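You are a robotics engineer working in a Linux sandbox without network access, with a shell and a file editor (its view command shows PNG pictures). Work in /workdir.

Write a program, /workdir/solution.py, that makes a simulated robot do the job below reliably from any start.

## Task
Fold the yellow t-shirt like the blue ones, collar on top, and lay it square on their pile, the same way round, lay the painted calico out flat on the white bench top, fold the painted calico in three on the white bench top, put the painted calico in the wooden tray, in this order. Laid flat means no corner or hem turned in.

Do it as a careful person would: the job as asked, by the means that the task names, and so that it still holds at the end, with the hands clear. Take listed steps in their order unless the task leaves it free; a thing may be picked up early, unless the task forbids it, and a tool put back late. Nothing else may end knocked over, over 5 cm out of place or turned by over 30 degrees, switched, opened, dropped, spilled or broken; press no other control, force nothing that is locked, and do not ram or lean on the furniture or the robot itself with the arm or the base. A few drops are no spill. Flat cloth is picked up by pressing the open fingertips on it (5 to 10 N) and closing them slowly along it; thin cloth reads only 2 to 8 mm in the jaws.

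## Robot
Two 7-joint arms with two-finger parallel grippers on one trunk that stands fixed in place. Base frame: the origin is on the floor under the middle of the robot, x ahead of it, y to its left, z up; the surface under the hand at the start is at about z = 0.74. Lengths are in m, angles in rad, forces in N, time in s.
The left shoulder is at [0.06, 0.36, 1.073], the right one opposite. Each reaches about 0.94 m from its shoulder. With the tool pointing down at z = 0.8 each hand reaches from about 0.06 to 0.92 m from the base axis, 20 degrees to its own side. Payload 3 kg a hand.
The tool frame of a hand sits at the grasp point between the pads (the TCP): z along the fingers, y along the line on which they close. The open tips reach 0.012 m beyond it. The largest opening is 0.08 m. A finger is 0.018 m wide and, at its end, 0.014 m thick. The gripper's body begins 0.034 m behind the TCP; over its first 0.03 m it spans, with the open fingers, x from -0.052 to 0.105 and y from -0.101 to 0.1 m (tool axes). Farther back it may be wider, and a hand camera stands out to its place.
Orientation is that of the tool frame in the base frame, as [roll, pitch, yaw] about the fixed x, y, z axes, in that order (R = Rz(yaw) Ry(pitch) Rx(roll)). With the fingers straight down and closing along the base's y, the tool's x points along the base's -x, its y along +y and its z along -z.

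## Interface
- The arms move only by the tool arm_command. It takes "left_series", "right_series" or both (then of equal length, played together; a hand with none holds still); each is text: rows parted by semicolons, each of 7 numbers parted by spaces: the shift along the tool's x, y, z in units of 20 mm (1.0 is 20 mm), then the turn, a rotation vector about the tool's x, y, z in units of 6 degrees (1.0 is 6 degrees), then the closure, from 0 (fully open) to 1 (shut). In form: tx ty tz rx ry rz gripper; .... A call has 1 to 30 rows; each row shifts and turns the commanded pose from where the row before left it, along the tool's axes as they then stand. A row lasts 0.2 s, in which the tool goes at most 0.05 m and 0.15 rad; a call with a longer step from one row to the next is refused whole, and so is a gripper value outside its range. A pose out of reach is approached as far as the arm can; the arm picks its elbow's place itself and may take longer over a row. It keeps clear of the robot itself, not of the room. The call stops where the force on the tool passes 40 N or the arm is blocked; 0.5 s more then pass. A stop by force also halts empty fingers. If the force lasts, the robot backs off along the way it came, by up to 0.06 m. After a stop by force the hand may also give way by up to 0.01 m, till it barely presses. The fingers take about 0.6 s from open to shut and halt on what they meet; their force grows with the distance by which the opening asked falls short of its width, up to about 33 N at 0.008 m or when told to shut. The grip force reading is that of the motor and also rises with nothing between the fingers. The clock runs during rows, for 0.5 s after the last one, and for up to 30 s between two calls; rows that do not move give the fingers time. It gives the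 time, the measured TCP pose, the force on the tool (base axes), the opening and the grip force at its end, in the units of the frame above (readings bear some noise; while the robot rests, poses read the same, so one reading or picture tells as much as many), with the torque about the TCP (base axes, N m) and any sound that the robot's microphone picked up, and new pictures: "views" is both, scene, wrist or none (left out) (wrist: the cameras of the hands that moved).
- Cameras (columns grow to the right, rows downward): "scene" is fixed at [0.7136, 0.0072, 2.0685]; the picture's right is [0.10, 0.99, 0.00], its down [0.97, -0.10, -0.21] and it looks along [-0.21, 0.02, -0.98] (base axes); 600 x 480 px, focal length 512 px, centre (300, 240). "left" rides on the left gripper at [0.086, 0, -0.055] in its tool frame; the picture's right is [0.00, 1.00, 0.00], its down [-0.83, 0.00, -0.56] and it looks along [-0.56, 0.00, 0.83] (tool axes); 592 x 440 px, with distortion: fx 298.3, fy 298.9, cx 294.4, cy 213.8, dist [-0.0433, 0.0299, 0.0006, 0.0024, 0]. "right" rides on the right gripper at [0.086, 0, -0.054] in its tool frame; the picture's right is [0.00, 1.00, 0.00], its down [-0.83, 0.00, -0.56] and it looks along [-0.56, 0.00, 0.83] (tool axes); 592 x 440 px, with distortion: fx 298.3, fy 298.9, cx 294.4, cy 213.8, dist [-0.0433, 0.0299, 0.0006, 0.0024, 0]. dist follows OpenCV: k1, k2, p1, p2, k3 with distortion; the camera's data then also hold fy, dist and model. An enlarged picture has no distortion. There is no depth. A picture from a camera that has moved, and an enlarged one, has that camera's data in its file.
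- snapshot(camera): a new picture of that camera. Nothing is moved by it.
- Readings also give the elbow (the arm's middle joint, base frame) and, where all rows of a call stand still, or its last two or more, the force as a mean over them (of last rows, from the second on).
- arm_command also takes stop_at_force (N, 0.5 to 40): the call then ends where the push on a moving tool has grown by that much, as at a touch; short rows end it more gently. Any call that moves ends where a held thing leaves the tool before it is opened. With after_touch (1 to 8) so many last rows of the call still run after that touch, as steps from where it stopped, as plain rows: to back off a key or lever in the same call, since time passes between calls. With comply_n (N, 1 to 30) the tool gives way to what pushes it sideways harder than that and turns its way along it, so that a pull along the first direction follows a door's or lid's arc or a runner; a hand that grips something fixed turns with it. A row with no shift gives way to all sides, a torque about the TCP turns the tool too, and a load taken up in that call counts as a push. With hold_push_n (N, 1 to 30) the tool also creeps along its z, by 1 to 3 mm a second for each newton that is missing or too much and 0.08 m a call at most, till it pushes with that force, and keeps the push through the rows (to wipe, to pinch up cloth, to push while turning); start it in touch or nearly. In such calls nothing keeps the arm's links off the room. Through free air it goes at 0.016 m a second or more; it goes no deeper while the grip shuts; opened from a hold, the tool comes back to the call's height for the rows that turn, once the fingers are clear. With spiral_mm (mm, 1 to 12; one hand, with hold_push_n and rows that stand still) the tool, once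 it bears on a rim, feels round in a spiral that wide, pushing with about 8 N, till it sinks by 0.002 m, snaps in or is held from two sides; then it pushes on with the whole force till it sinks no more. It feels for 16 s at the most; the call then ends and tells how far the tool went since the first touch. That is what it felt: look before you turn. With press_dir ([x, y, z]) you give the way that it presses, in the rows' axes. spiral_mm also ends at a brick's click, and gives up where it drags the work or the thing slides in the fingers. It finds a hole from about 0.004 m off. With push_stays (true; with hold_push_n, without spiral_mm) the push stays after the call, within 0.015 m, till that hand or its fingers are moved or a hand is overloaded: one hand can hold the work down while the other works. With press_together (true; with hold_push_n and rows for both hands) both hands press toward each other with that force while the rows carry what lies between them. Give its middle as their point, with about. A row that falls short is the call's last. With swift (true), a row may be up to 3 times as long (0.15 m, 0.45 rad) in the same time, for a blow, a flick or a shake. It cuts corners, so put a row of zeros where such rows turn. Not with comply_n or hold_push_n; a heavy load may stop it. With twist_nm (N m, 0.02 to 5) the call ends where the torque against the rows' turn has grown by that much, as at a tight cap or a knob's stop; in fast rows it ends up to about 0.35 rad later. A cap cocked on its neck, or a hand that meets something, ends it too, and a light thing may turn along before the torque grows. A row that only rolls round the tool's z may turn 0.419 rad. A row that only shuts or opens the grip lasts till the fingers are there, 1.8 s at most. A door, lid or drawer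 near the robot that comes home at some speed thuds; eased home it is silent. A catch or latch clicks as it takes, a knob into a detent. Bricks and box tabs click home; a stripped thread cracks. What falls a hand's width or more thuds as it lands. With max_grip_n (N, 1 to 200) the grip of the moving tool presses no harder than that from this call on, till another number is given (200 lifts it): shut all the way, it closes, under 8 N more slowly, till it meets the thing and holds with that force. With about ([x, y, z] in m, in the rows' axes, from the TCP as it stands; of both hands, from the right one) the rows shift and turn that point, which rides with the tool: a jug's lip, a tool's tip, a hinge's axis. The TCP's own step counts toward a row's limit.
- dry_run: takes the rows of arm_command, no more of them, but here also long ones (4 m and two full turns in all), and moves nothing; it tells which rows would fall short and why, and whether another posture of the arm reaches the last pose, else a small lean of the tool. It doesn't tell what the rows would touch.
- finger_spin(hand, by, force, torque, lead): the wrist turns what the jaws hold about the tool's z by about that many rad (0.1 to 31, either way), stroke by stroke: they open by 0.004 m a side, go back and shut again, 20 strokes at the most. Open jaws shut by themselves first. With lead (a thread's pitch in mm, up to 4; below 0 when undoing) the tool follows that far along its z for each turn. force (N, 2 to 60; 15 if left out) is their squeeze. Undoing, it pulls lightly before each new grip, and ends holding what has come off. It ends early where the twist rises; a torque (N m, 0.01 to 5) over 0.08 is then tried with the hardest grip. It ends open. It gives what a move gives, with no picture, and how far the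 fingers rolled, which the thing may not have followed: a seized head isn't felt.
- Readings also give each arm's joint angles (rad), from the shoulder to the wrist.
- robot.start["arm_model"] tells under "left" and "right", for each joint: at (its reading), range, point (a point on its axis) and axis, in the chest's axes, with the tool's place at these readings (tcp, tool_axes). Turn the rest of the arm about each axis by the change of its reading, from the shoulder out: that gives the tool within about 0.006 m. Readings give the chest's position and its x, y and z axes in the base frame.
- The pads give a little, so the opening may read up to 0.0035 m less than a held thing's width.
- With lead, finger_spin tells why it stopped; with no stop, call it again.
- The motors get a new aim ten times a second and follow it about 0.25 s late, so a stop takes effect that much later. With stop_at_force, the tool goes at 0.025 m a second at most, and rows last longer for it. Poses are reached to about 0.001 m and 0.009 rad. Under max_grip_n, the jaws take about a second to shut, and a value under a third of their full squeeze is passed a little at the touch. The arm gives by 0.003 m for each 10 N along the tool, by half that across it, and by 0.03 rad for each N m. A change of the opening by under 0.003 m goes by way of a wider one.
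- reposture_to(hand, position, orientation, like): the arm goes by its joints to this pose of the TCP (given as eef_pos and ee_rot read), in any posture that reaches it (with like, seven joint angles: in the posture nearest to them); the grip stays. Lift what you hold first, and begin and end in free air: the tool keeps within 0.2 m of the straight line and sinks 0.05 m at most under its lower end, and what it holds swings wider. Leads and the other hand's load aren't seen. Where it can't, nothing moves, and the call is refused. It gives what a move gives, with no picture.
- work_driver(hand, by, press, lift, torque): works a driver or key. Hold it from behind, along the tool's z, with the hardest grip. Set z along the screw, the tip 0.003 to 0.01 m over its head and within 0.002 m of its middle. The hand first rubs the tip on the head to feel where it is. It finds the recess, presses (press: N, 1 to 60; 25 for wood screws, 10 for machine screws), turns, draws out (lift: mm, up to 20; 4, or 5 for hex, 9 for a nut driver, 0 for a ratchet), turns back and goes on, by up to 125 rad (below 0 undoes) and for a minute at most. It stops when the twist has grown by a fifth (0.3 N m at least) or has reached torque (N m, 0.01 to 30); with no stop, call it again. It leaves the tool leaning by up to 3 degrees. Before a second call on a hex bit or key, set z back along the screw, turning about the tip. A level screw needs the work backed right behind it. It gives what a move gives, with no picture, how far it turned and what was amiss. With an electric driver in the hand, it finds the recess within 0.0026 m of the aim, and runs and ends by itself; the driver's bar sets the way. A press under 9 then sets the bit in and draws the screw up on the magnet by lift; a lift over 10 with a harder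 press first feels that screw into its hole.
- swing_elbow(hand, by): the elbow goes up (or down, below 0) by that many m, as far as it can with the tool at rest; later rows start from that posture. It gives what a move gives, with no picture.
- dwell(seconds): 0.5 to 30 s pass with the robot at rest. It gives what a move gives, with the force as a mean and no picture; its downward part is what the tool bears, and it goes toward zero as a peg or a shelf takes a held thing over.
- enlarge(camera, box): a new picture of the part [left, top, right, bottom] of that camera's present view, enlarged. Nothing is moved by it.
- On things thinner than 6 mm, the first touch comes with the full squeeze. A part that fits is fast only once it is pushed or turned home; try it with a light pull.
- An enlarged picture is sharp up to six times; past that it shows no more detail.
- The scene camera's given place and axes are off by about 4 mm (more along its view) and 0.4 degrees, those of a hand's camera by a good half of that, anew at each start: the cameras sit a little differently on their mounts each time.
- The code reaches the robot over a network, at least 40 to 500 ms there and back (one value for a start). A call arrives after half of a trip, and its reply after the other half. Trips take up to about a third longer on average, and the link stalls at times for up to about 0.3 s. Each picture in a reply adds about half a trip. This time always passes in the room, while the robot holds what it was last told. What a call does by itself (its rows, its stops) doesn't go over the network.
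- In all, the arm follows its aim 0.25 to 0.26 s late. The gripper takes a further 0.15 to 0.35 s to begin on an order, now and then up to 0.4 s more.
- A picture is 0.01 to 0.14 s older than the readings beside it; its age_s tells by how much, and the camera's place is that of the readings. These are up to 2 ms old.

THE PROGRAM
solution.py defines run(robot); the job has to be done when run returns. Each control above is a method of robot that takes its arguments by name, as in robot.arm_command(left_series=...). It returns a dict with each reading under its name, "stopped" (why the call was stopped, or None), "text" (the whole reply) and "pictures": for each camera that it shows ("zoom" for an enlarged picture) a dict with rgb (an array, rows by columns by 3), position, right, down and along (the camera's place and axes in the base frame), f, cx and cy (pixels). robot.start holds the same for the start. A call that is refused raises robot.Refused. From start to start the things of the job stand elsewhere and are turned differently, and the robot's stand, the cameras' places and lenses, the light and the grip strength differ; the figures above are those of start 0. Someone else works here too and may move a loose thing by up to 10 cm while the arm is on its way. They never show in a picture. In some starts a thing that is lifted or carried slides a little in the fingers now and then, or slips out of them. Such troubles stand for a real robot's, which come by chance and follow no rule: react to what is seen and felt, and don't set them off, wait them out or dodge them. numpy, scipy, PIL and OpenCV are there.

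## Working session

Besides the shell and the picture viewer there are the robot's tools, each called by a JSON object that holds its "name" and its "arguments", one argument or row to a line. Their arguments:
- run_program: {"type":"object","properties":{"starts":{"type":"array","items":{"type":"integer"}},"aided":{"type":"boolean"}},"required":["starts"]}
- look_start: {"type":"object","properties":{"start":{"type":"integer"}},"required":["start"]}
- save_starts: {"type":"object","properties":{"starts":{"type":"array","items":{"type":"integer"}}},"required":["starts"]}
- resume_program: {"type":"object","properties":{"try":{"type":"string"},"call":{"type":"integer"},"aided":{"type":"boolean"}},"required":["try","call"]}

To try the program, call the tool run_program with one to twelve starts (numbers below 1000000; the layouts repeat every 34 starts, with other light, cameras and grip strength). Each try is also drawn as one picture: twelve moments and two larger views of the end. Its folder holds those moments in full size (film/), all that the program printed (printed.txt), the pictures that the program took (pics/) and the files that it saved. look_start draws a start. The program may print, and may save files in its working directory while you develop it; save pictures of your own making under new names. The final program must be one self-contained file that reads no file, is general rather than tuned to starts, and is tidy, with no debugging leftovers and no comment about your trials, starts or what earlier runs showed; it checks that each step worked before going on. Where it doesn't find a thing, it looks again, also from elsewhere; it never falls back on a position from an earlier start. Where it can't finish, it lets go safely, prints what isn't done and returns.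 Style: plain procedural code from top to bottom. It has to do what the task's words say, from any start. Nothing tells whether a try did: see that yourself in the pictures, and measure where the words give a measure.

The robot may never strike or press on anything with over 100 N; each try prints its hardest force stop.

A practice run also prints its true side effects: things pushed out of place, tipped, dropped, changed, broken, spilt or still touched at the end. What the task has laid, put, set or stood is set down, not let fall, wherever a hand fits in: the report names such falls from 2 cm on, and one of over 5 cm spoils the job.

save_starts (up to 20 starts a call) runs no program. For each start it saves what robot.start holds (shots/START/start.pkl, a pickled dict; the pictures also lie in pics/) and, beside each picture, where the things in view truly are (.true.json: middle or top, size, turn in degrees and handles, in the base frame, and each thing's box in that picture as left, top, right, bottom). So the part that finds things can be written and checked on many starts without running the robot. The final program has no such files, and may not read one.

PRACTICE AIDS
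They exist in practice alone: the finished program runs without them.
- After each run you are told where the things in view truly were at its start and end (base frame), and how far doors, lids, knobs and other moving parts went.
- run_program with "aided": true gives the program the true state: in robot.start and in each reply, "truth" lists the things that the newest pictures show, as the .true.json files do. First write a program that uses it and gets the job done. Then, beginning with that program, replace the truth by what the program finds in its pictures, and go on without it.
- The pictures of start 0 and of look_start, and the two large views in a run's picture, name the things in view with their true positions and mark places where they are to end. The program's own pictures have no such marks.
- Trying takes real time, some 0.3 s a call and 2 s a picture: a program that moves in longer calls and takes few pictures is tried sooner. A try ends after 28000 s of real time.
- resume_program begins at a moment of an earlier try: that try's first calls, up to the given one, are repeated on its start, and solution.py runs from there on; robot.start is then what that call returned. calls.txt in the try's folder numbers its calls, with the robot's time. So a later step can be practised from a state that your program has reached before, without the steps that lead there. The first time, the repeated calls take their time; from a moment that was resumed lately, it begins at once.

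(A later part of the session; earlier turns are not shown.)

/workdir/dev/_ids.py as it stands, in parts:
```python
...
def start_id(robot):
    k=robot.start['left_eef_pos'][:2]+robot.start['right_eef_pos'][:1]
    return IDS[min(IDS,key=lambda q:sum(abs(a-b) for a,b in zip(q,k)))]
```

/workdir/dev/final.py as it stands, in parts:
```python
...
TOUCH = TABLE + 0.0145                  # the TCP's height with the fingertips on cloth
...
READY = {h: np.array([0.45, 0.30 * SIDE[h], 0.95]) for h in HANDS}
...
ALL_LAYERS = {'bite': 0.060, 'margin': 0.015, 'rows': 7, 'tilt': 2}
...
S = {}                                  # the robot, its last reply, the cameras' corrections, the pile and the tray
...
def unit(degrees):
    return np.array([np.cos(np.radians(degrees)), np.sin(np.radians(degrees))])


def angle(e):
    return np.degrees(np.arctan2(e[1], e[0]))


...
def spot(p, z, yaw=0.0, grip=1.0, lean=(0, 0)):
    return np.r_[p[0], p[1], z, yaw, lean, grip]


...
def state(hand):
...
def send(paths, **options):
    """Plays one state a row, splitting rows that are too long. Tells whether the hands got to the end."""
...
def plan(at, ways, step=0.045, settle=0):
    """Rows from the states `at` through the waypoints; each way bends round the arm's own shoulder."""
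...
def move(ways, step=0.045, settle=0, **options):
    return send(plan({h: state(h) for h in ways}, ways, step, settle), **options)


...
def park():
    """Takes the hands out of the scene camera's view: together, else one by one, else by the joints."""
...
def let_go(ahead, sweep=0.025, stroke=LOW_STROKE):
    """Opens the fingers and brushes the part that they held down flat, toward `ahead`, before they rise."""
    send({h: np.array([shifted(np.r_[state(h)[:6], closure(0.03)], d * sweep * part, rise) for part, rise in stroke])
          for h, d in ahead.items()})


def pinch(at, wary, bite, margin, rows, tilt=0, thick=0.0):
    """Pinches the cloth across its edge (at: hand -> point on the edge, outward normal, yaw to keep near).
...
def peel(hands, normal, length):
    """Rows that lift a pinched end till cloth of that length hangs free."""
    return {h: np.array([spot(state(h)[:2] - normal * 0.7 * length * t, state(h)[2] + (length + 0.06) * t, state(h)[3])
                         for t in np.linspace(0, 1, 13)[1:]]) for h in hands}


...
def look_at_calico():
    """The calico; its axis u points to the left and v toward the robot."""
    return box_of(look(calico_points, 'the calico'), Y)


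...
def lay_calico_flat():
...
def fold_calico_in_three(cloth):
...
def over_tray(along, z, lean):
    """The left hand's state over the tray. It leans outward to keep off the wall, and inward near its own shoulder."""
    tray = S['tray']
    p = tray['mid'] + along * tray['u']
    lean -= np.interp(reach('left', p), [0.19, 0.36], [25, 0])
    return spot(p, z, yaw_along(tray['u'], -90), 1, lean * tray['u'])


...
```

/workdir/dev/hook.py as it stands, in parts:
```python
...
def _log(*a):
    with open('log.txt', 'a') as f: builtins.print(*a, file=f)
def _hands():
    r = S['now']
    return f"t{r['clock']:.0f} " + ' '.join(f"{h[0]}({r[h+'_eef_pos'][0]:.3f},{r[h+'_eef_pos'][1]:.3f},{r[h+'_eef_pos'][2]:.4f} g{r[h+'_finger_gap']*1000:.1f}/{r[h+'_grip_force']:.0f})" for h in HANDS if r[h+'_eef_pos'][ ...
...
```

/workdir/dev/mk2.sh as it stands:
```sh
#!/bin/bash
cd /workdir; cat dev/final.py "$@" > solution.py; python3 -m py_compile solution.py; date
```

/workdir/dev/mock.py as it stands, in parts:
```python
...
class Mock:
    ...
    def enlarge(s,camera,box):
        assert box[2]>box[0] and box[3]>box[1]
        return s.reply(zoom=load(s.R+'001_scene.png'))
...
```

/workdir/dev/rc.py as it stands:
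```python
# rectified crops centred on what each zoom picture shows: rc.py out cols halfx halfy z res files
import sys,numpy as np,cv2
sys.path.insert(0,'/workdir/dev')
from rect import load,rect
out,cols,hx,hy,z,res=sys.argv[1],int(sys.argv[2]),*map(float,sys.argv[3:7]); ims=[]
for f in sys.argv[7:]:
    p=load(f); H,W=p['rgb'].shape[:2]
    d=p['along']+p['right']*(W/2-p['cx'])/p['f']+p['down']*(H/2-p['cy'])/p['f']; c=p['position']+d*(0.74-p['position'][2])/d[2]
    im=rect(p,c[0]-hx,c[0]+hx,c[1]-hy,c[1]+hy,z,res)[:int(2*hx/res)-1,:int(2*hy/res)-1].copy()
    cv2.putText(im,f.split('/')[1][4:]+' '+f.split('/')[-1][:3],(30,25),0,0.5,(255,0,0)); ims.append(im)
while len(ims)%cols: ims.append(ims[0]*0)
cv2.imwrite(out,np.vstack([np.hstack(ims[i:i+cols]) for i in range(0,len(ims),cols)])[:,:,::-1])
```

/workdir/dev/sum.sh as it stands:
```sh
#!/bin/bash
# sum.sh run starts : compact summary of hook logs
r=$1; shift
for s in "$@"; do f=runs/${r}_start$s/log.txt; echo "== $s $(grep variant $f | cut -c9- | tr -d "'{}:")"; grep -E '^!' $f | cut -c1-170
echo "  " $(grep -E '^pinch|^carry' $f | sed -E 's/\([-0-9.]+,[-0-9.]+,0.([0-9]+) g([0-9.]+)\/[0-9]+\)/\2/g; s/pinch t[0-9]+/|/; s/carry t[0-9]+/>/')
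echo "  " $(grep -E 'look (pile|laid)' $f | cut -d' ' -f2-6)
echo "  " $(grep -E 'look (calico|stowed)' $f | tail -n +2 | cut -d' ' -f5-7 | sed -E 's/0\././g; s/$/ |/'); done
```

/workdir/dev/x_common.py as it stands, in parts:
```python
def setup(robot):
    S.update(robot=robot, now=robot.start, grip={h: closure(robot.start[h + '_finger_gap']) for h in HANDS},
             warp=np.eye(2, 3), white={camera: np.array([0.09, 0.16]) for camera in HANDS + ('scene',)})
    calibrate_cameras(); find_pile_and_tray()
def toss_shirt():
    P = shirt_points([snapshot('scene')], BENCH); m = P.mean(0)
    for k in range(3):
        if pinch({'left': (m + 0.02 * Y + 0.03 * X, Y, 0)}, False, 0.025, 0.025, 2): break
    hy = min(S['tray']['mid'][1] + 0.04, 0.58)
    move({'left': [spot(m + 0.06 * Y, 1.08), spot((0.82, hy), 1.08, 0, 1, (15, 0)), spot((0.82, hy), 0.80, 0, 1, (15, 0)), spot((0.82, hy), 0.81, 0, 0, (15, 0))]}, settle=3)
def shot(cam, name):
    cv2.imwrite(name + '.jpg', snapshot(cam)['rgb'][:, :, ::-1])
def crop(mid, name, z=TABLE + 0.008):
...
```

```bash
cd /workdir; tail -22 runs/023_start14/log.txt; tail -9 runs/023_start24/log.txt; z=($(ls runs/023_start14/pics/*zoom.png | tail -8)); y=($(ls runs/023_start24/pics/*zoom.png | tail -4)); python3 dev/rc.py v1.png 5 0.2 0.14 0.75 0.0009 ${z[1]} ${z[4]} ${z[5]} ${z[6]} ${z[7]} ${y[0]} ${y[3]}
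```

```text
edge r -4
pinch t245 l(0.608,-0.079,0.7540 g2.6/44) r(0.374,-0.083,0.7536 g2.1/40)
carry t248 l(0.607,0.101,0.7572 g2.6/44) r(0.372,0.117,0.7582 g2.1/40)
look calico (0.490,0.160) a90.2 L0.276/0.289 W0.266/0.275 A0.0742
edge l 2
edge r 5
pinch t269 l(0.604,0.281,0.7539 g2.2/41) r(0.370,0.279,0.7538 g2.4/41)
carry t272 l(0.603,0.091,0.7600 g2.5/41) r(0.370,0.098,0.7590 g2.4/41)
look calico (0.496,0.097) a83.0 L0.139/0.148 W0.275/0.278 A0.0384
curl 0.0
look calico (0.496,0.097) a82.9 L0.140/0.148 W0.275/0.278 A0.0384
edge l 0
pinch t302 l(0.385,0.111,0.7550 g6.1/12)
follow [0.603 0.512]
carry t316 l(0.516,0.510,0.7646 g4.8/43)
look tray (0.603,0.512) a0.4 L0.349/0.350 W0.208/0.209 A0.0728
look stowed_calico (0.600,0.494) a-8.8 L0.252/0.268 W0.126/0.141 A0.0291
!CURL 13.3
!CURL 4.3
!CURL 4.2
!CURL 7.9
end t359  1829
look calico (0.495,0.086) a89.9 L0.142/0.156 W0.273/0.276 A0.0394
edge l -5
pinch t366 l(0.388,0.086,0.7547 g7.2/38)
follow [0.549 0.48 ]
carry t380 l(0.465,0.461,0.7670 g5.6/32)
look tray (0.549,0.480) a12.8 L0.353/0.353 W0.212/0.212 A0.0747
look stowed_calico (0.546,0.478) a10.2 L0.254/0.262 W0.114/0.136 A0.0284
curl 0.0
end t387  2307
```

View /workdir/v1.png

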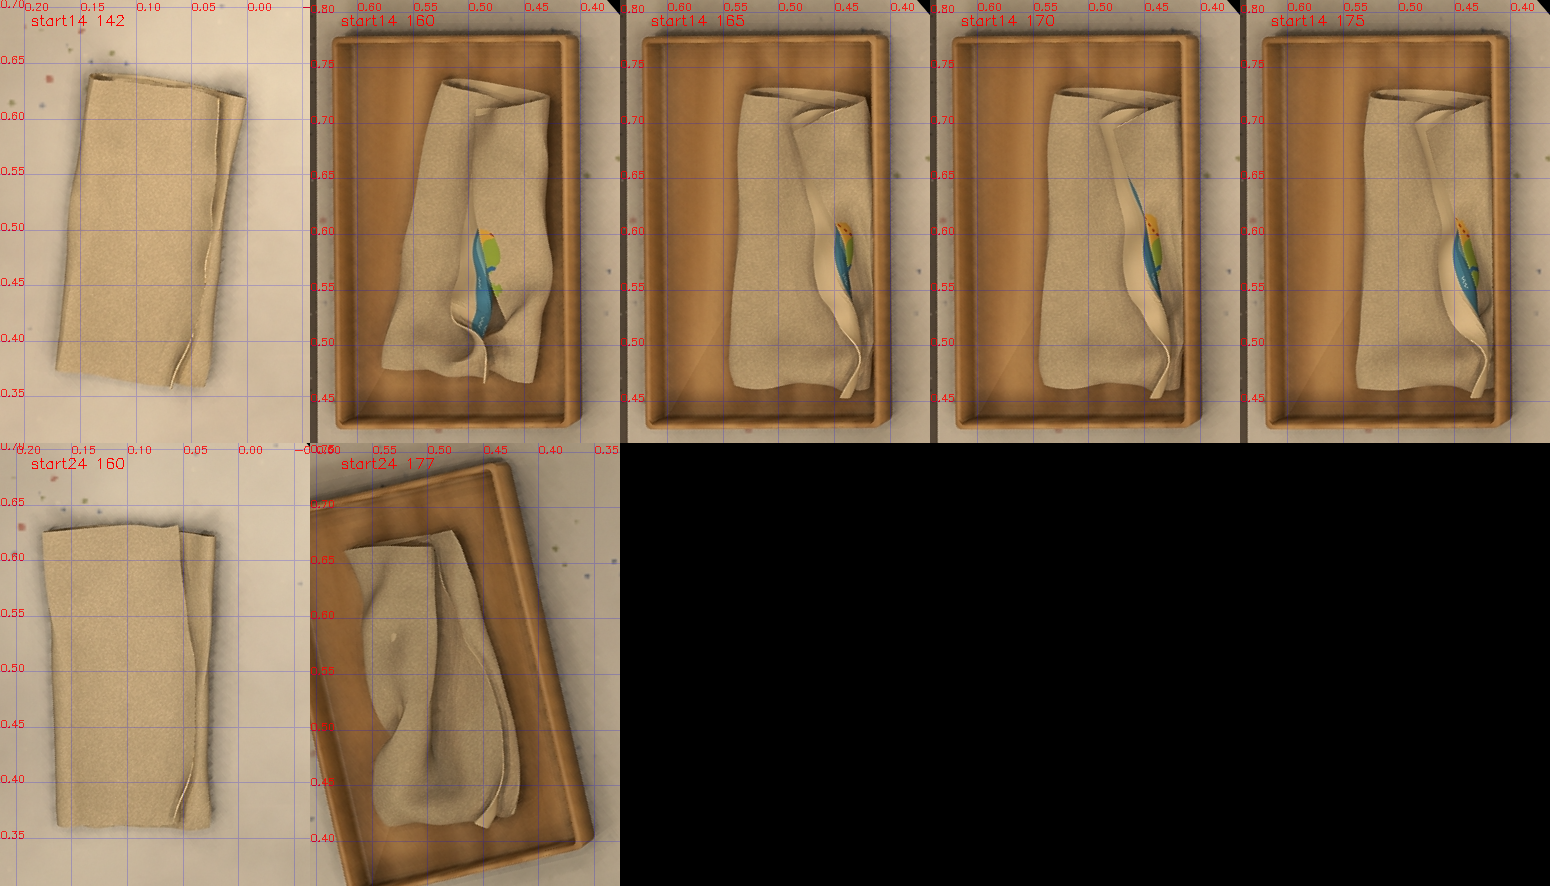

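```bash
cd /workdir; cat dev/grid.py; cat dev/_ids.py | head -20; cat > dev/x5.py <<'E'

def run(robot):
    setup(robot); toss_shirt()
    cloth = fold_calico_in_three(lay_calico_flat())
    crop(cloth['mid'], 'folded')
    end = cloth['mid'] + cloth['width'] / 2 * cloth['v']
    pinch({'left': (end, cloth['v'], -90)}, False, thick=0.003, **ALL_LAYERS)
    c = end + 0.16 * X
    o = c + np.array([0.13, -0.24])
    watch = spot(o, 0.90, 118, 0, 42 * unit(118))
    move({'right': [np.r_[READY['right'], 60, 0, 0, 0], spot(o - 0.05 * Y, 0.92, 100, 0), watch]}, settle=2)
    shot('right', 'h0')
    hang = cloth['width'] - ALL_LAYERS['bite']
    far = cloth['width'] / 2 - 0.002
    lift = peel(['left'], cloth['v'], hang)['left']
    send({'left': lift[:6]}); shot('right', 'h1')
    send({'left': lift[6:]}); shot('right', 'h2'); shot('left', 'l2')
    across = plan({'left': lift[-1]}, {'left': [over_tray(far, TOUCH + hang + 0.07, 35)]}, 0.025, 7)
    down = np.array([over_tray(far - (hang + 0.008) * t, TOUCH + 0.011 + (hang + 0.012) * (1 - t), 35 * max(0, 1 - 2 * t)) for t in np.linspace(0, 1, 20)])
    t = S['tray']['mid'] + 0.06 * X
    o = np.array([min(t[0] + 0.1, 0.62), min(t[1] - 0.33, 0.2)]); a = angle(t - o)
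    send(across)
    move({'right': [spot(o, 0.92, a, 0, 42 * unit(a))]}, settle=2)
    def z(name):
        cv2.imwrite(name + '.jpg', S['robot'].enlarge(camera='right', box=[120, 20, 472, 300])['pictures']['zoom']['rgb'][:, :, ::-1])
    z('h3')
    send({'left': down[:5]}); z('h4')
    send({'left': down[5:11]}); z('h5')
    send({'left': down[11:]}); z('h6')
    let_go({'left': -S['tray']['u']}, sweep=0.035)
    park()
    crop(S['tray']['mid'], 'tray')
    _log('end', _hands(), round(_time.time() - _t0))
E
bash dev/mk2.sh dev/hook.py dev/_ids.py dev/x_common.py dev/x5.py
```

```text
# grid.py out run names(comma) scale starts : rows = names, columns = starts
import sys,os,cv2,numpy as np
out,run,names,sc=sys.argv[1:5]; rows=[]; sh=None
G=[[cv2.imread(f'runs/{run}_start{s}/{n}') if os.path.exists(f'runs/{run}_start{s}/{n}') else None for s in sys.argv[5:]] for n in names.split(',')]
for n,r in zip(names.split(','),G):
    sh=next((i.shape for i in r if i is not None),sh); o=[]
    for s,i in zip(sys.argv[5:],r):
        i=cv2.resize(np.zeros(sh,'u1') if i is None else i,None,fx=float(sc),fy=float(sc),interpolation=cv2.INTER_AREA)
        cv2.putText(i,s+' '+n[:-4],(3,14),0,0.45,(0,0,255),1); o.append(i)
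    rows.append(np.hstack(o))
w=max(r.shape[1] for r in rows)
cv2.imwrite(out,np.vstack([np.pad(r,((0,0),(0,w-r.shape[1]),(0,0))) for r in rows]))
IDS = {(0.5998, 0.158, 0.434): 0, (0.5053, 0.212, 0.599): 1, (0.535, 0.18, 0.5162): 2, (0.6491, 0.2449, 0.5504): 3, (0.4865, 0.1849, 0.5833): 4, (0.6459, 0.2501, 0.5017): 5, (0.5154, 0.2264, 0.5246): 6, (0.5337, 0.3878, 0.6177): 7, (0.4919, 0.1703, 0.5605): 8, (0.6061, 0.2339, 0.5806): 9, (0.459, 0.2381, 0.6007): 10, (0.5056, 0.0907, 0.4479): 11, (0.5509, 0.2853, 0.5785): 12, (0.5455, 0.1077, 0.4624): 13, (0.5992, 0.1763, 0.5008): 14, (0.5409, 0.2492, 0.4853): 15, (0.5671, 0.3745, 0.4801): 16, (0.4573, 0.2358, 0.4747): 17, (0.591, 0.2554, 0.5679): 18, (0.491, 0.2037, 0.4574): 19, (0.5602, 0.2612, 0.4968): 20, (0.4841, 0.1845, 0.6037): 21, (0.5129, 0.1108, 0.5427): 22, (0.5265, 0.1644, 0.4531): 23, (0.5441, 0.1539, 0.6346): 24, (0.5496, 0.1281, 0.4818): 25, (0.5646, 0.1368, 0.6199): 26, (0.5078, 0.1916, 0.6432): 27, (0.5008, 0.277, 0.4919): 28, (0.5262, 0.325, 0.6202): 29, (0.5185, 0.2077, 0.5612): 30, (0.5615, 0.1857, 0.5317): 31, (0.5483, 0.2588, 0.5981): 32, (0.5215, 0.2635, 0.5784): 33, (0.5857, 0.1756, 0.4584): 34, (0.6296, 0.1699, 0.5538): 35, (0.5846, 0.1455, 0.5739): 36, (0.5951, 0.2258, 0.4884): 69, (0.5248, 0.1114, 0.5867): 70, (0.6172, 0.1798, 0.4972): 104}
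def start_id(robot):
    k=robot.start['left_eef_pos'][:2]+robot.start['right_eef_pos'][:1]
    return IDS[min(IDS,key=lambda q:sum(abs(a-b) for a,b in zip(q,k)))]

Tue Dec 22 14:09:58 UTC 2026
```

{"name": "run_program", "arguments": {
  "starts": [4,5,6,8,11,18,0,32,20,22,27,33]
}}

```text
start 4: the program ran to its end; ended at 186 s after 81 calls; force stops 0; side effects: none; picture: runs/026_start4/film.png
truly, at the start (base frame, m): yellow t-shirt middle [0.512, 0.134, 0.742]; painted calico middle [0.712, -0.326, 0.741]; white bench top top [0.597, 0.1, 0.74], turned -90.0 degrees; calico tray top [0.467, 0.525, 0.745], turned 0.0 degrees; folded blue t-shirt middle [0.404, -0.272, 0.771], turned -86.0 degrees; folded blue t-shirt middle [0.404, -0.267, 0.75], turned -89.0 degrees; wooden tray middle [0.467, 0.525, 0.752], turned 0.0 degrees
truly, at the end (base frame, m): yellow t-shirt middle [0.832, 0.568, 0.771]; painted calico middle [0.473, 0.52, 0.75]; white bench top top [0.597, 0.1, 0.74], turned -90.0 degrees; calico tray top [0.467, 0.525, 0.745], turned 0.0 degrees

start 5: the program ran to its end; ended at 176 s after 81 calls; force stops 0; side effects: none; picture: runs/026_start5/film.png
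truly, at the start (base frame, m): yellow t-shirt middle [0.516, 0.088, 0.742]; painted calico middle [0.699, -0.347, 0.741]; white bench top top [0.597, 0.05, 0.74], turned -90.0 degrees; calico tray top [0.467, 0.475, 0.745], turned 0.0 degrees; folded blue t-shirt middle [0.405, -0.328, 0.771], turned -88.0 degrees; folded blue t-shirt middle [0.404, -0.324, 0.75], turned -91.0 degrees; wooden tray middle [0.467, 0.475, 0.752], turned 0.0 degrees
truly, at the end (base frame, m): yellow t-shirt middle [0.825, 0.516, 0.764]; painted calico middle [0.469, 0.477, 0.75]; white bench top top [0.597, 0.05, 0.74], turned -90.0 degrees; calico tray top [0.467, 0.475, 0.745], turned 0.0 degrees

start 6: the program ran to its end; ended at 190 s after 82 calls; force stops 0; side effects: none; picture: runs/026_start6/film.png
truly, at the start (base frame, m): yellow t-shirt middle [0.478, 0.12, 0.742]; painted calico middle [0.686, -0.32, 0.741]; white bench top top [0.547, 0.1, 0.74], turned -90.0 degrees; calico tray top [0.425, 0.549, 0.745], turned -165.0 degrees; folded blue t-shirt middle [0.353, -0.278, 0.771], turned -92.0 degrees; folded blue t-shirt middle [0.352, -0.277, 0.75], turned -95.0 degrees
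truly, at the end (base frame, m): yellow t-shirt middle [0.827, 0.583, 0.767]; painted calico middle [0.427, 0.546, 0.75]; white bench top top [0.547, 0.1, 0.74], turned -90.0 degrees; calico tray top [0.425, 0.549, 0.745], turned -165.0 degrees

start 8: the program ran to its end; ended at 214 s after 82 calls; force stops 0; side effects: none; picture: runs/026_start8/film.png
truly, at the start (base frame, m): yellow t-shirt middle [0.588, 0.147, 0.742]; painted calico middle [0.767, -0.295, 0.741]; white bench top top [0.647, 0.1, 0.74], turned -90.0 degrees; calico tray top [0.517, 0.525, 0.745], turned 0.0 degrees; folded blue t-shirt middle [0.46, -0.263, 0.771], turned -86.0 degrees; folded blue t-shirt middle [0.461, -0.258, 0.75], turned -89.0 degrees
truly, at the end (base frame, m): yellow t-shirt middle [0.822, 0.553, 0.768]; painted calico middle [0.513, 0.509, 0.753]; white bench top top [0.647, 0.1, 0.74], turned -90.0 degrees; calico tray top [0.517, 0.525, 0.745], turned 0.0 degrees

start 11: the program ran to its end; ended at 192 s after 81 calls; force stops 0; side effects: none; picture: runs/026_start11/film.png
truly, at the start (base frame, m): yellow t-shirt middle [0.566, 0.044, 0.742]; painted calico middle [0.754, -0.382, 0.741]; white bench top top [0.647, 0.0, 0.74], turned -90.0 degrees; calico tray top [0.517, 0.425, 0.745], turned 0.0 degrees; folded blue t-shirt middle [0.449, -0.383, 0.771], turned -90.0 degrees; folded blue t-shirt middle [0.448, -0.381, 0.75], turned -93.0 degrees
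truly, at the end (base frame, m): yellow t-shirt middle [0.823, 0.467, 0.769]; painted calico middle [0.518, 0.421, 0.75]; white bench top top [0.647, 0.0, 0.74], turned -90.0 degrees; calico tray top [0.517, 0.425, 0.745], turned 0.0 degrees

start 18: the program ran to its end; ended at 172 s after 82 calls; force stops 0; side effects: none; picture: runs/026_start18/film.png
truly, at the start (base frame, m): yellow t-shirt middle [0.458, 0.136, 0.742]; painted calico middle [0.694, -0.327, 0.741]; white bench top top [0.547, 0.1, 0.74], turned -90.0 degrees; calico tray top [0.417, 0.525, 0.745], turned 0.0 degrees; folded blue t-shirt middle [0.357, -0.261, 0.771], turned -89.0 degrees; folded blue t-shirt middle [0.356, -0.258, 0.75], turned -91.0 degrees; wooden tray middle [0.417, 0.525, 0.752], turned 0.0 degrees
truly, at the end (base frame, m): yellow t-shirt middle [0.819, 0.552, 0.766]; painted calico middle [0.413, 0.526, 0.75]; white bench top top [0.547, 0.1, 0.74], turned -90.0 degrees; calico tray top [0.417, 0.525, 0.745], turned 0.0 degrees

start 0: the program ran to its end; ended at 181 s after 83 calls; force stops 0; side effects: none; picture: runs/026_start0/film.png
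truly, at the start (base frame, m): yellow t-shirt middle [0.478, 0.02, 0.742]; painted calico middle [0.676, -0.444, 0.741]; white bench top top [0.547, 0.0, 0.74], turned -90.0 degrees; calico tray top [0.384, 0.477, 0.745], turned -3.0 degrees; folded blue t-shirt middle [0.354, -0.372, 0.771], turned -93.0 degrees; folded blue t-shirt middle [0.353, -0.371, 0.75], turned -95.0 degrees
truly, at the end (base frame, m): yellow t-shirt middle [0.83, 0.528, 0.769]; painted calico middle [0.369, 0.468, 0.75]; white bench top top [0.547, 0.0, 0.74], turned -90.0 degrees; calico tray top [0.384, 0.477, 0.745], turned -3.0 degrees

start 32: the program ran to its end; ended at 188 s after 81 calls; force stops 0; side effects: none; picture: runs/026_start32/film.png
truly, at the start (base frame, m): yellow t-shirt middle [0.562, 0.145, 0.742]; painted calico middle [0.753, -0.316, 0.741]; white bench top top [0.647, 0.1, 0.74], turned -90.0 degrees; calico tray top [0.517, 0.525, 0.745], turned 0.0 degrees; folded blue t-shirt middle [0.459, -0.234, 0.771], turned -91.0 degrees; folded blue t-shirt middle [0.457, -0.233, 0.75], turned -94.0 degrees; wooden tray middle [0.517, 0.525, 0.752], turned 0.0 degrees
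truly, at the end (base frame, m): yellow t-shirt middle [0.819, 0.567, 0.768]; painted calico middle [0.518, 0.518, 0.753]; white bench top top [0.647, 0.1, 0.74], turned -90.0 degrees; calico tray top [0.517, 0.525, 0.745], turned 0.0 degrees

start 20: the program ran to its end; ended at 185 s after 82 calls; force stops 0; side effects: none; picture: runs/026_start20/film.png
truly, at the start (base frame, m): yellow t-shirt middle [0.443, 0.133, 0.742]; painted calico middle [0.65, -0.325, 0.741]; white bench top top [0.547, 0.1, 0.74], turned -90.0 degrees; calico tray top [0.417, 0.525, 0.745], turned 0.0 degrees; folded blue t-shirt middle [0.353, -0.249, 0.771], turned -85.0 degrees; folded blue t-shirt middle [0.354, -0.243, 0.75], turned -88.0 degrees; wooden tray middle [0.417, 0.525, 0.752], turned 0.0 degrees
truly, at the end (base frame, m): yellow t-shirt middle [0.818, 0.557, 0.769]; painted calico middle [0.409, 0.52, 0.754]; white bench top top [0.547, 0.1, 0.74], turned -90.0 degrees; calico tray top [0.417, 0.525, 0.745], turned 0.0 degrees

start 22: the program ran to its end; ended at 193 s after 82 calls; force stops 0; side effects: none; picture: runs/026_start22/film.png
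truly, at the start (base frame, m): yellow t-shirt middle [0.581, 0.032, 0.742]; painted calico middle [0.702, -0.435, 0.741]; white bench top top [0.597, 0.0, 0.74], turned -90.0 degrees; calico tray top [0.467, 0.425, 0.745], turned 0.0 degrees; folded blue t-shirt middle [0.401, -0.366, 0.771], turned -92.0 degrees; folded blue t-shirt middle [0.4, -0.365, 0.75], turned -95.0 degrees; wooden tray middle [0.467, 0.425, 0.752], turned 0.0 degrees
truly, at the end (base frame, m): yellow t-shirt middle [0.823, 0.468, 0.768]; painted calico middle [0.47, 0.421, 0.75]; white bench top top [0.597, 0.0, 0.74], turned -90.0 degrees; calico tray top [0.467, 0.425, 0.745], turned 0.0 degrees

start 27: the program ran to its end; ended at 186 s after 81 calls; force stops 0; side effects: none; picture: runs/026_start27/film.png
truly, at the start (base frame, m): yellow t-shirt middle [0.521, 0.085, 0.742]; painted calico middle [0.716, -0.336, 0.741]; white bench top top [0.597, 0.05, 0.74], turned -90.0 degrees; calico tray top [0.467, 0.475, 0.745], turned 0.0 degrees; folded blue t-shirt middle [0.405, -0.313, 0.771], turned -89.0 degrees; folded blue t-shirt middle [0.403, -0.31, 0.75], turned -91.0 degrees; wooden tray middle [0.467, 0.475, 0.752], turned 0.0 degrees
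truly, at the end (base frame, m): yellow t-shirt middle [0.828, 0.512, 0.767]; painted calico middle [0.475, 0.468, 0.75]; white bench top top [0.597, 0.05, 0.74], turned -90.0 degrees; calico tray top [0.467, 0.475, 0.745], turned 0.0 degrees

start 33: the program ran to its end; ended at 209 s after 82 calls; force stops 0; side effects: none; picture: runs/026_start33/film.png
truly, at the start (base frame, m): yellow t-shirt middle [0.561, 0.131, 0.742]; painted calico middle [0.766, -0.333, 0.741]; white bench top top [0.647, 0.1, 0.74], turned -90.0 degrees; calico tray top [0.517, 0.525, 0.745], turned 0.0 degrees; folded blue t-shirt middle [0.455, -0.263, 0.771], turned -89.0 degrees; folded blue t-shirt middle [0.453, -0.26, 0.75], turned -91.0 degrees; wooden tray middle [0.517, 0.525, 0.752], turned 0.0 degrees
truly, at the end (base frame, m): yellow t-shirt middle [0.821, 0.553, 0.77]; painted calico middle [0.519, 0.515, 0.75]; white bench top top [0.647, 0.1, 0.74], turned -90.0 degrees; calico tray top [0.517, 0.525, 0.745], turned 0.0 degrees
```

```bash
cd /workdir; S="4 5 6 8 11 18 0 32 20 22 27 33"; python3 dev/grid.py v1.png 026 folded.png,tray.png 0.6 $S; bash dev/sum.sh 026 $S | grep -E '^==|^!|\|  ?l' | cut -c1-150
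```

```text
== 4 
   | l4.2 | l2.3 r2.2 > l2.3 r2.2 | l2.4 r3.0 > l2.4 r2.8 | l7.3
== 5 
   | l5.0 | l6.1 r2.5 > l2.6 r2.5 | l2.5 r2.6 > l3.0 r2.6 | l7.9
== 6 
   | l5.2 | l6.7 r2.1 > l2.6 r2.1 | l2.4 r2.3 > l2.4 r2.3 | l8.7
== 8 
   | l4.2 | l2.6 r2.5 > l2.6 r2.5 | l2.2 r2.5 > l2.2 r2.5 | l8.2
== 11 
   | l4.5 | l2.7 r2.7 > l2.7 r2.7 | l2.3 r2.4 > l2.3 r2.4 | l8.8
== 18 
   | l3.5 | l2.6 r2.0 > l2.6 r2.0 | l2.5 r2.7 > l2.5 r2.7 | l8.0
== 0 
   | l5.6 | l2.2 r2.6 > l2.2 r2.6 | l2.5 r2.6 > l2.5 r2.6 | l9.2
== 32 
   | l3.0 | l5.2 r2.5 > l2.6 r2.5 | l2.7 r5.4 > l2.7 r2.6 | l7.8
== 20 
   | l6.5 | l2.4 r2.3 > l2.4 r2.3 | l2.4 r2.8 > l2.4 r2.8 | l8.9
== 22 
   | l3.4 | l2.8 r2.4 > l2.8 r2.4 | l2.5 r6.1 > l2.5 r2.5 | l7.8
== 27 
   | l5.2 | l2.1 r2.1 > l2.1 r2.7 | l2.3 r6.5 > l2.3 r2.5 | l8.7
== 33 
   | l4.3 | l2.7 r2.6 > l2.7 r2.6 | l2.1 r2.6 > l2.1 r2.6 | l7.8
```

View /workdir/v1.png

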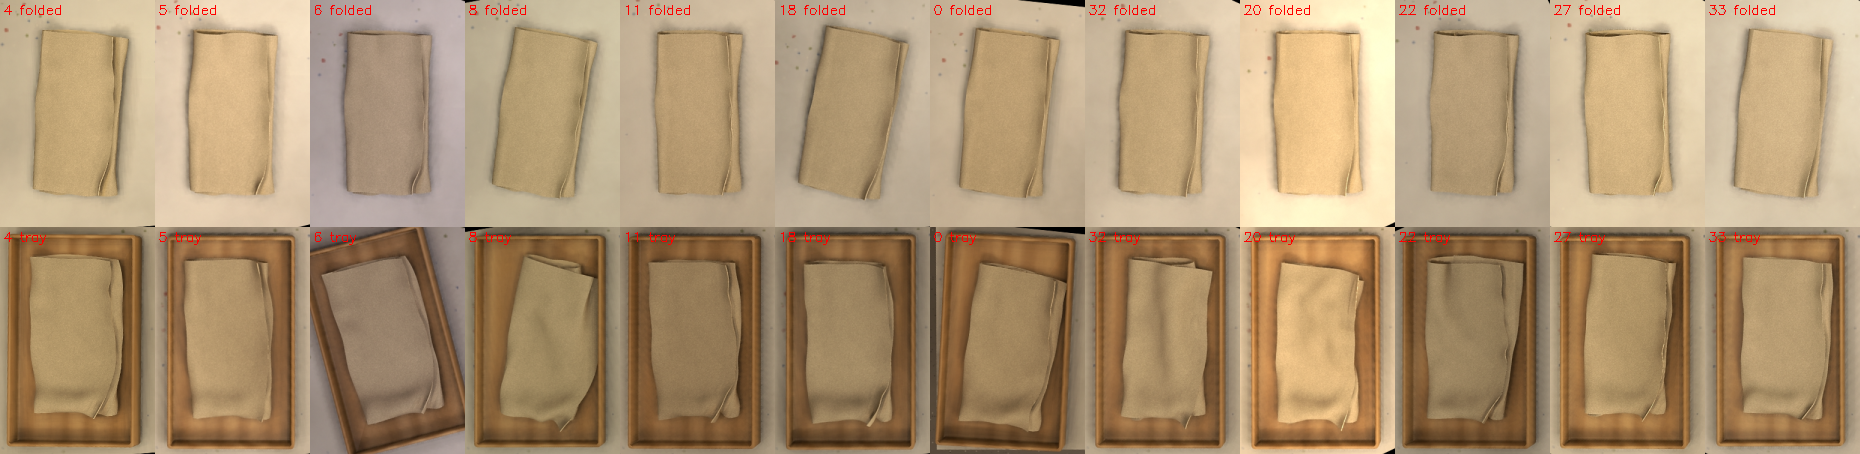

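```bash
cd /workdir; python3 - <<'E'
import cv2,numpy as np
rows=[]
for s in (4,11,8,32,20):
    r=[]
    for n in ('h0','h1','h2','h3','h4','h5','h6'):
        i=cv2.imread(f'runs/026_start{s}/{n}.jpg')
        if n<'h3': i=i[0:300,110:480]
        i=cv2.resize(i,(270,216),interpolation=cv2.INTER_AREA); cv2.putText(i,f'{s} {n}',(3,14),0,.5,(0,0,255)); r.append(i)
    rows.append(np.hstack(r))
cv2.imwrite('v1.png',np.vstack(rows))
E
```

```text
(no output)
```

View /workdir/v1.png

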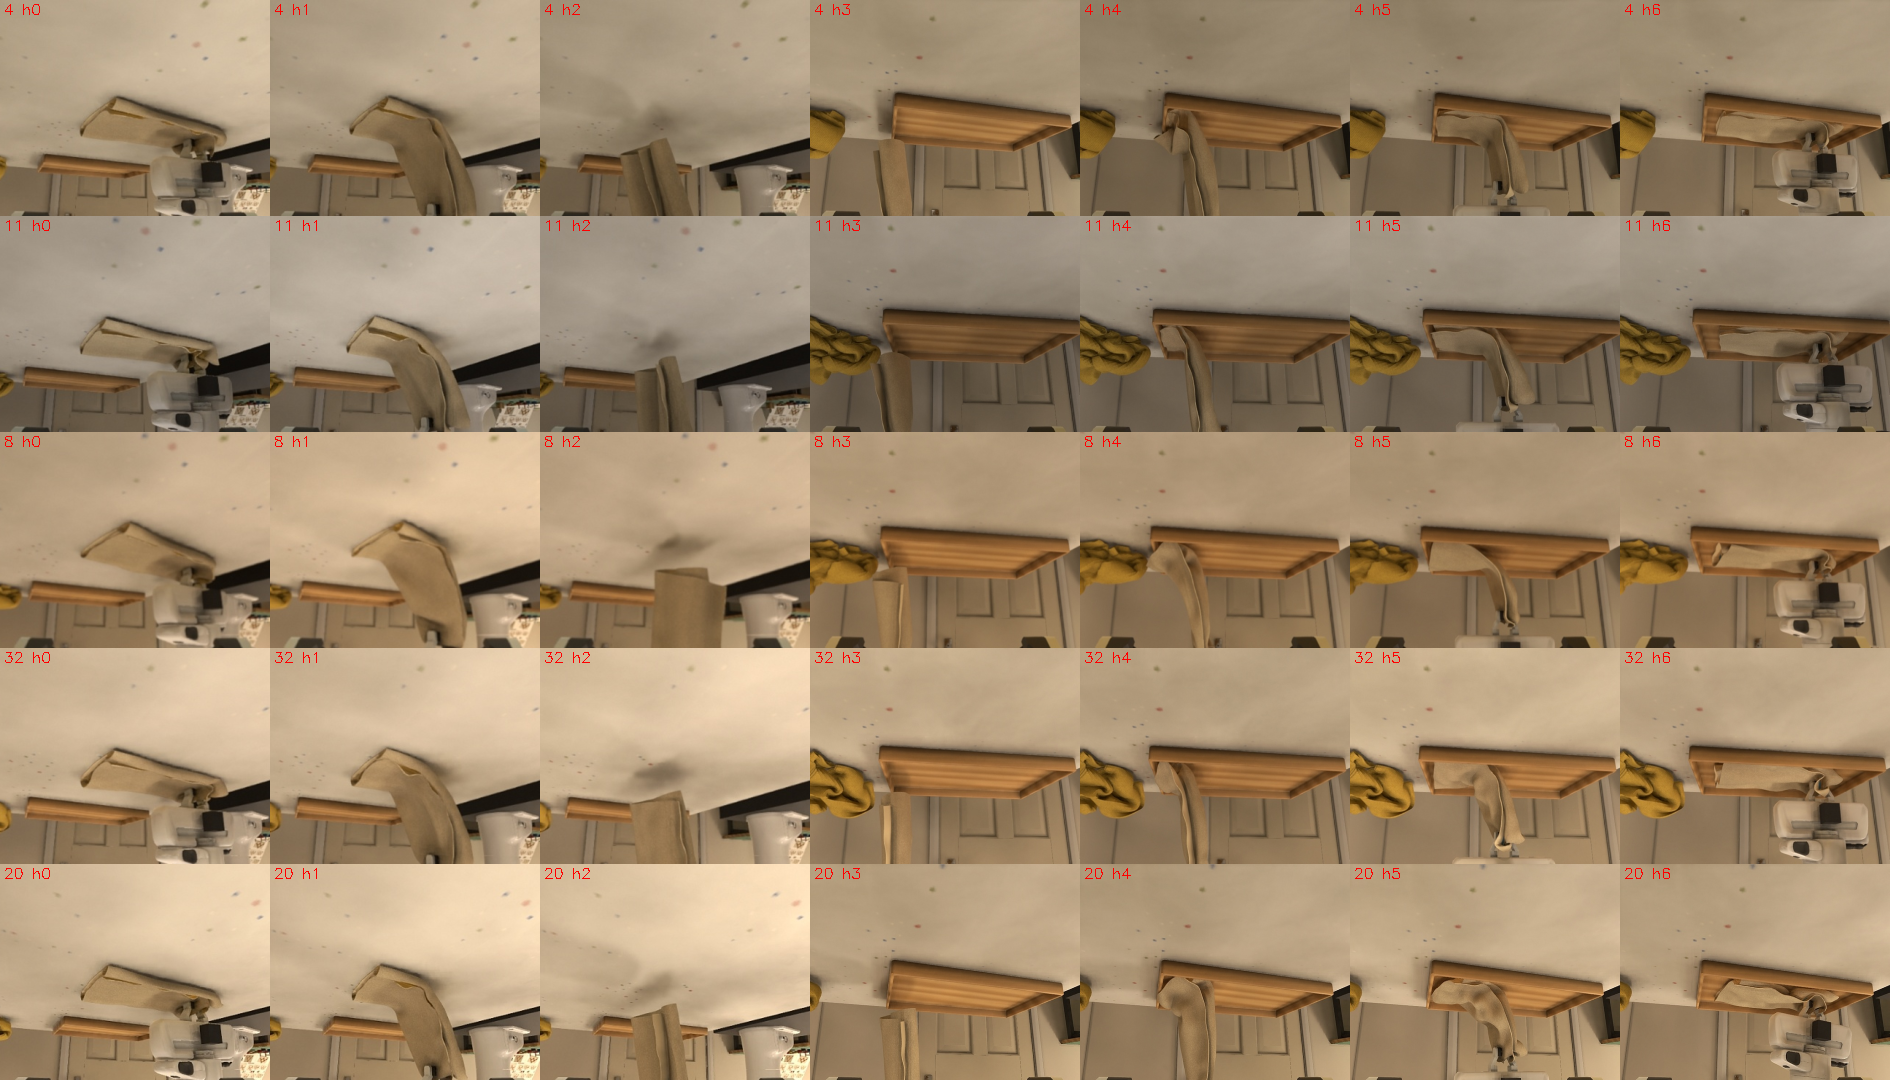

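```bash
cd /workdir; python3 - <<'E'
import cv2,numpy as np
rows=[]
for n in ('h2','h3','h4','h5'):
    r=[]
    for s in (4,11,5,22,8,32,20):
        i=cv2.imread(f'runs/026_start{s}/{n}.jpg'); H,W=i.shape[:2]
        i=i[130:400,180:450] if n=='h2' else i[int(.3*H):,int(.1*W):int(.1*W)+int(.7*H)] if n!='h5' else i[int(.3*H):,int(.25*W):int(.25*W)+int(.7*H)]
        i=cv2.resize(i[::-1,::-1],(270,270),interpolation=cv2.INTER_AREA); cv2.putText(i,f'{s} {n}',(3,14),0,.5,(0,0,255)); r.append(i)
    rows.append(np.hstack(r))
cv2.imwrite('v1.png',np.vstack(rows))
E
```

```text
(no output)
```

View /workdir/v1.png

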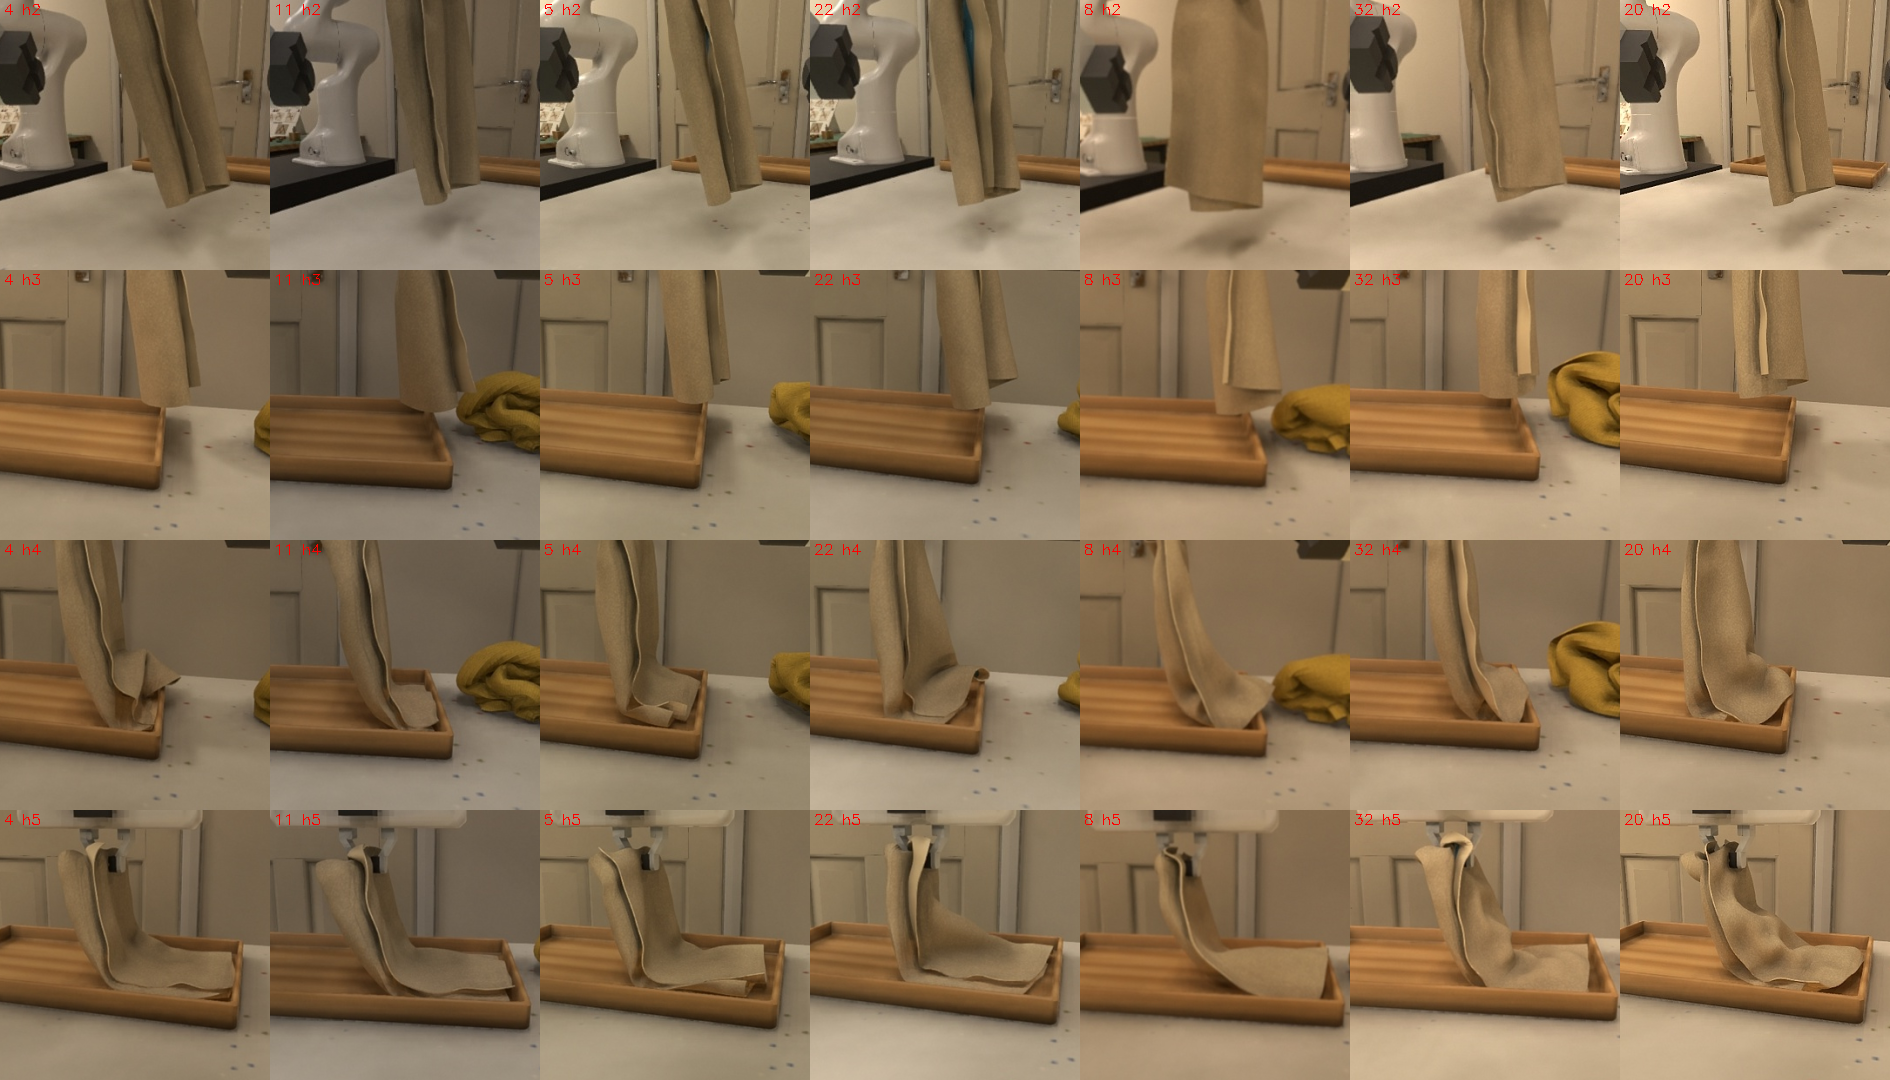

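```bash
cd /workdir
cat > dev/x5.py <<'E'

STARTS = [4, 5, 6, 8, 11, 18, 0, 32, 20, 22, 27, 33]
VV = [dict(k=1.1, lean=0, top=0), dict(k=1.5, lean=-30, top=0), dict(k=1.1, lean=-40, top=-20), dict(k=0.7, lean=0, top=0, bite=.042)] * 3
def run(robot):
    V = VV[STARTS.index(start_id(robot))]; _log('variant', V)
    setup(robot); toss_shirt()
    cloth = fold_calico_in_three(lay_calico_flat())
    crop(cloth['mid'], 'folded')
    tray = S['tray']
    for j in (0, 1):
        end = cloth['mid'] + cloth['width'] / 2 * cloth['v']
        bite = V.get('bite', .06)
        pinch({'left': (end, cloth['v'], -90)}, False, thick=0.003, **dict(ALL_LAYERS, bite=bite))
        hang = cloth['width'] - bite
        far = cloth['width'] / 2 - 0.002
        s = state('left'); n = cloth['v']
        lift = np.array([spot(s[:2] - n * V['k'] * hang * min(1, 1.15 * t), s[2] + (hang + 0.06) * t, s[3], 1, -n * V['lean'] * min(1, 1.6 * t)) for t in np.linspace(0, 1, 15)[1:]])
        send({'left': lift})
        S['tray'] = tray if j else dict(tray, mid=np.array([0.5, 0.12]), u=X, v=Y)
        zz = 0.005 * (j - 1)
        across = plan({'left': lift[-1]}, {'left': [over_tray(far, TOUCH + hang + 0.07, V['top'])]}, 0.025, 7)
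        down = np.array([over_tray(far - (hang + 0.008) * t, TOUCH + zz + 0.011 + (hang + 0.012) * (1 - t), V['top'] * max(0, 1 - 2 * t)) for t in np.linspace(0, 1, 20)])
        send(across)
        t = S['tray']['mid'] + 0.12 * X
        o = np.array([min(t[0] + 0.1, 0.62), min(t[1] - 0.33, 0.2)]) if j else t + [0.15, -0.27]; a = angle(t - o)
        move({'right': [np.r_[READY['right'], 60, 0, 0, 0], spot(o, 0.90, a, 0, 45 * unit(a))]}, settle=2)
        def z(name):
            b = [206, 130, 386, 310] if j else [166, 130, 426, 390]
            cv2.imwrite(name + '.jpg', cv2.resize(S['robot'].enlarge(camera='right', box=b)['pictures']['zoom']['rgb'][::-1, ::-1, ::-1], (260, 260), interpolation=cv2.INTER_AREA))
        z(f'h{j}')
        send({'left': down[:6]}); z(f'd{j}')
        send({'left': down[6:]})
        let_go({'left': -S['tray']['u']}, sweep=0.035)
        park()
        crop(S['tray']['mid'], f'laid{j}')
        S['tray'] = tray
        if not j: cloth = look_at_calico()
    _log('end', _hands(), round(_time.time() - _t0))
E
bash dev/mk2.sh dev/hook.py dev/_ids.py dev/x_common.py dev/x5.py
```

```text
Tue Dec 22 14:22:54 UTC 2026
```

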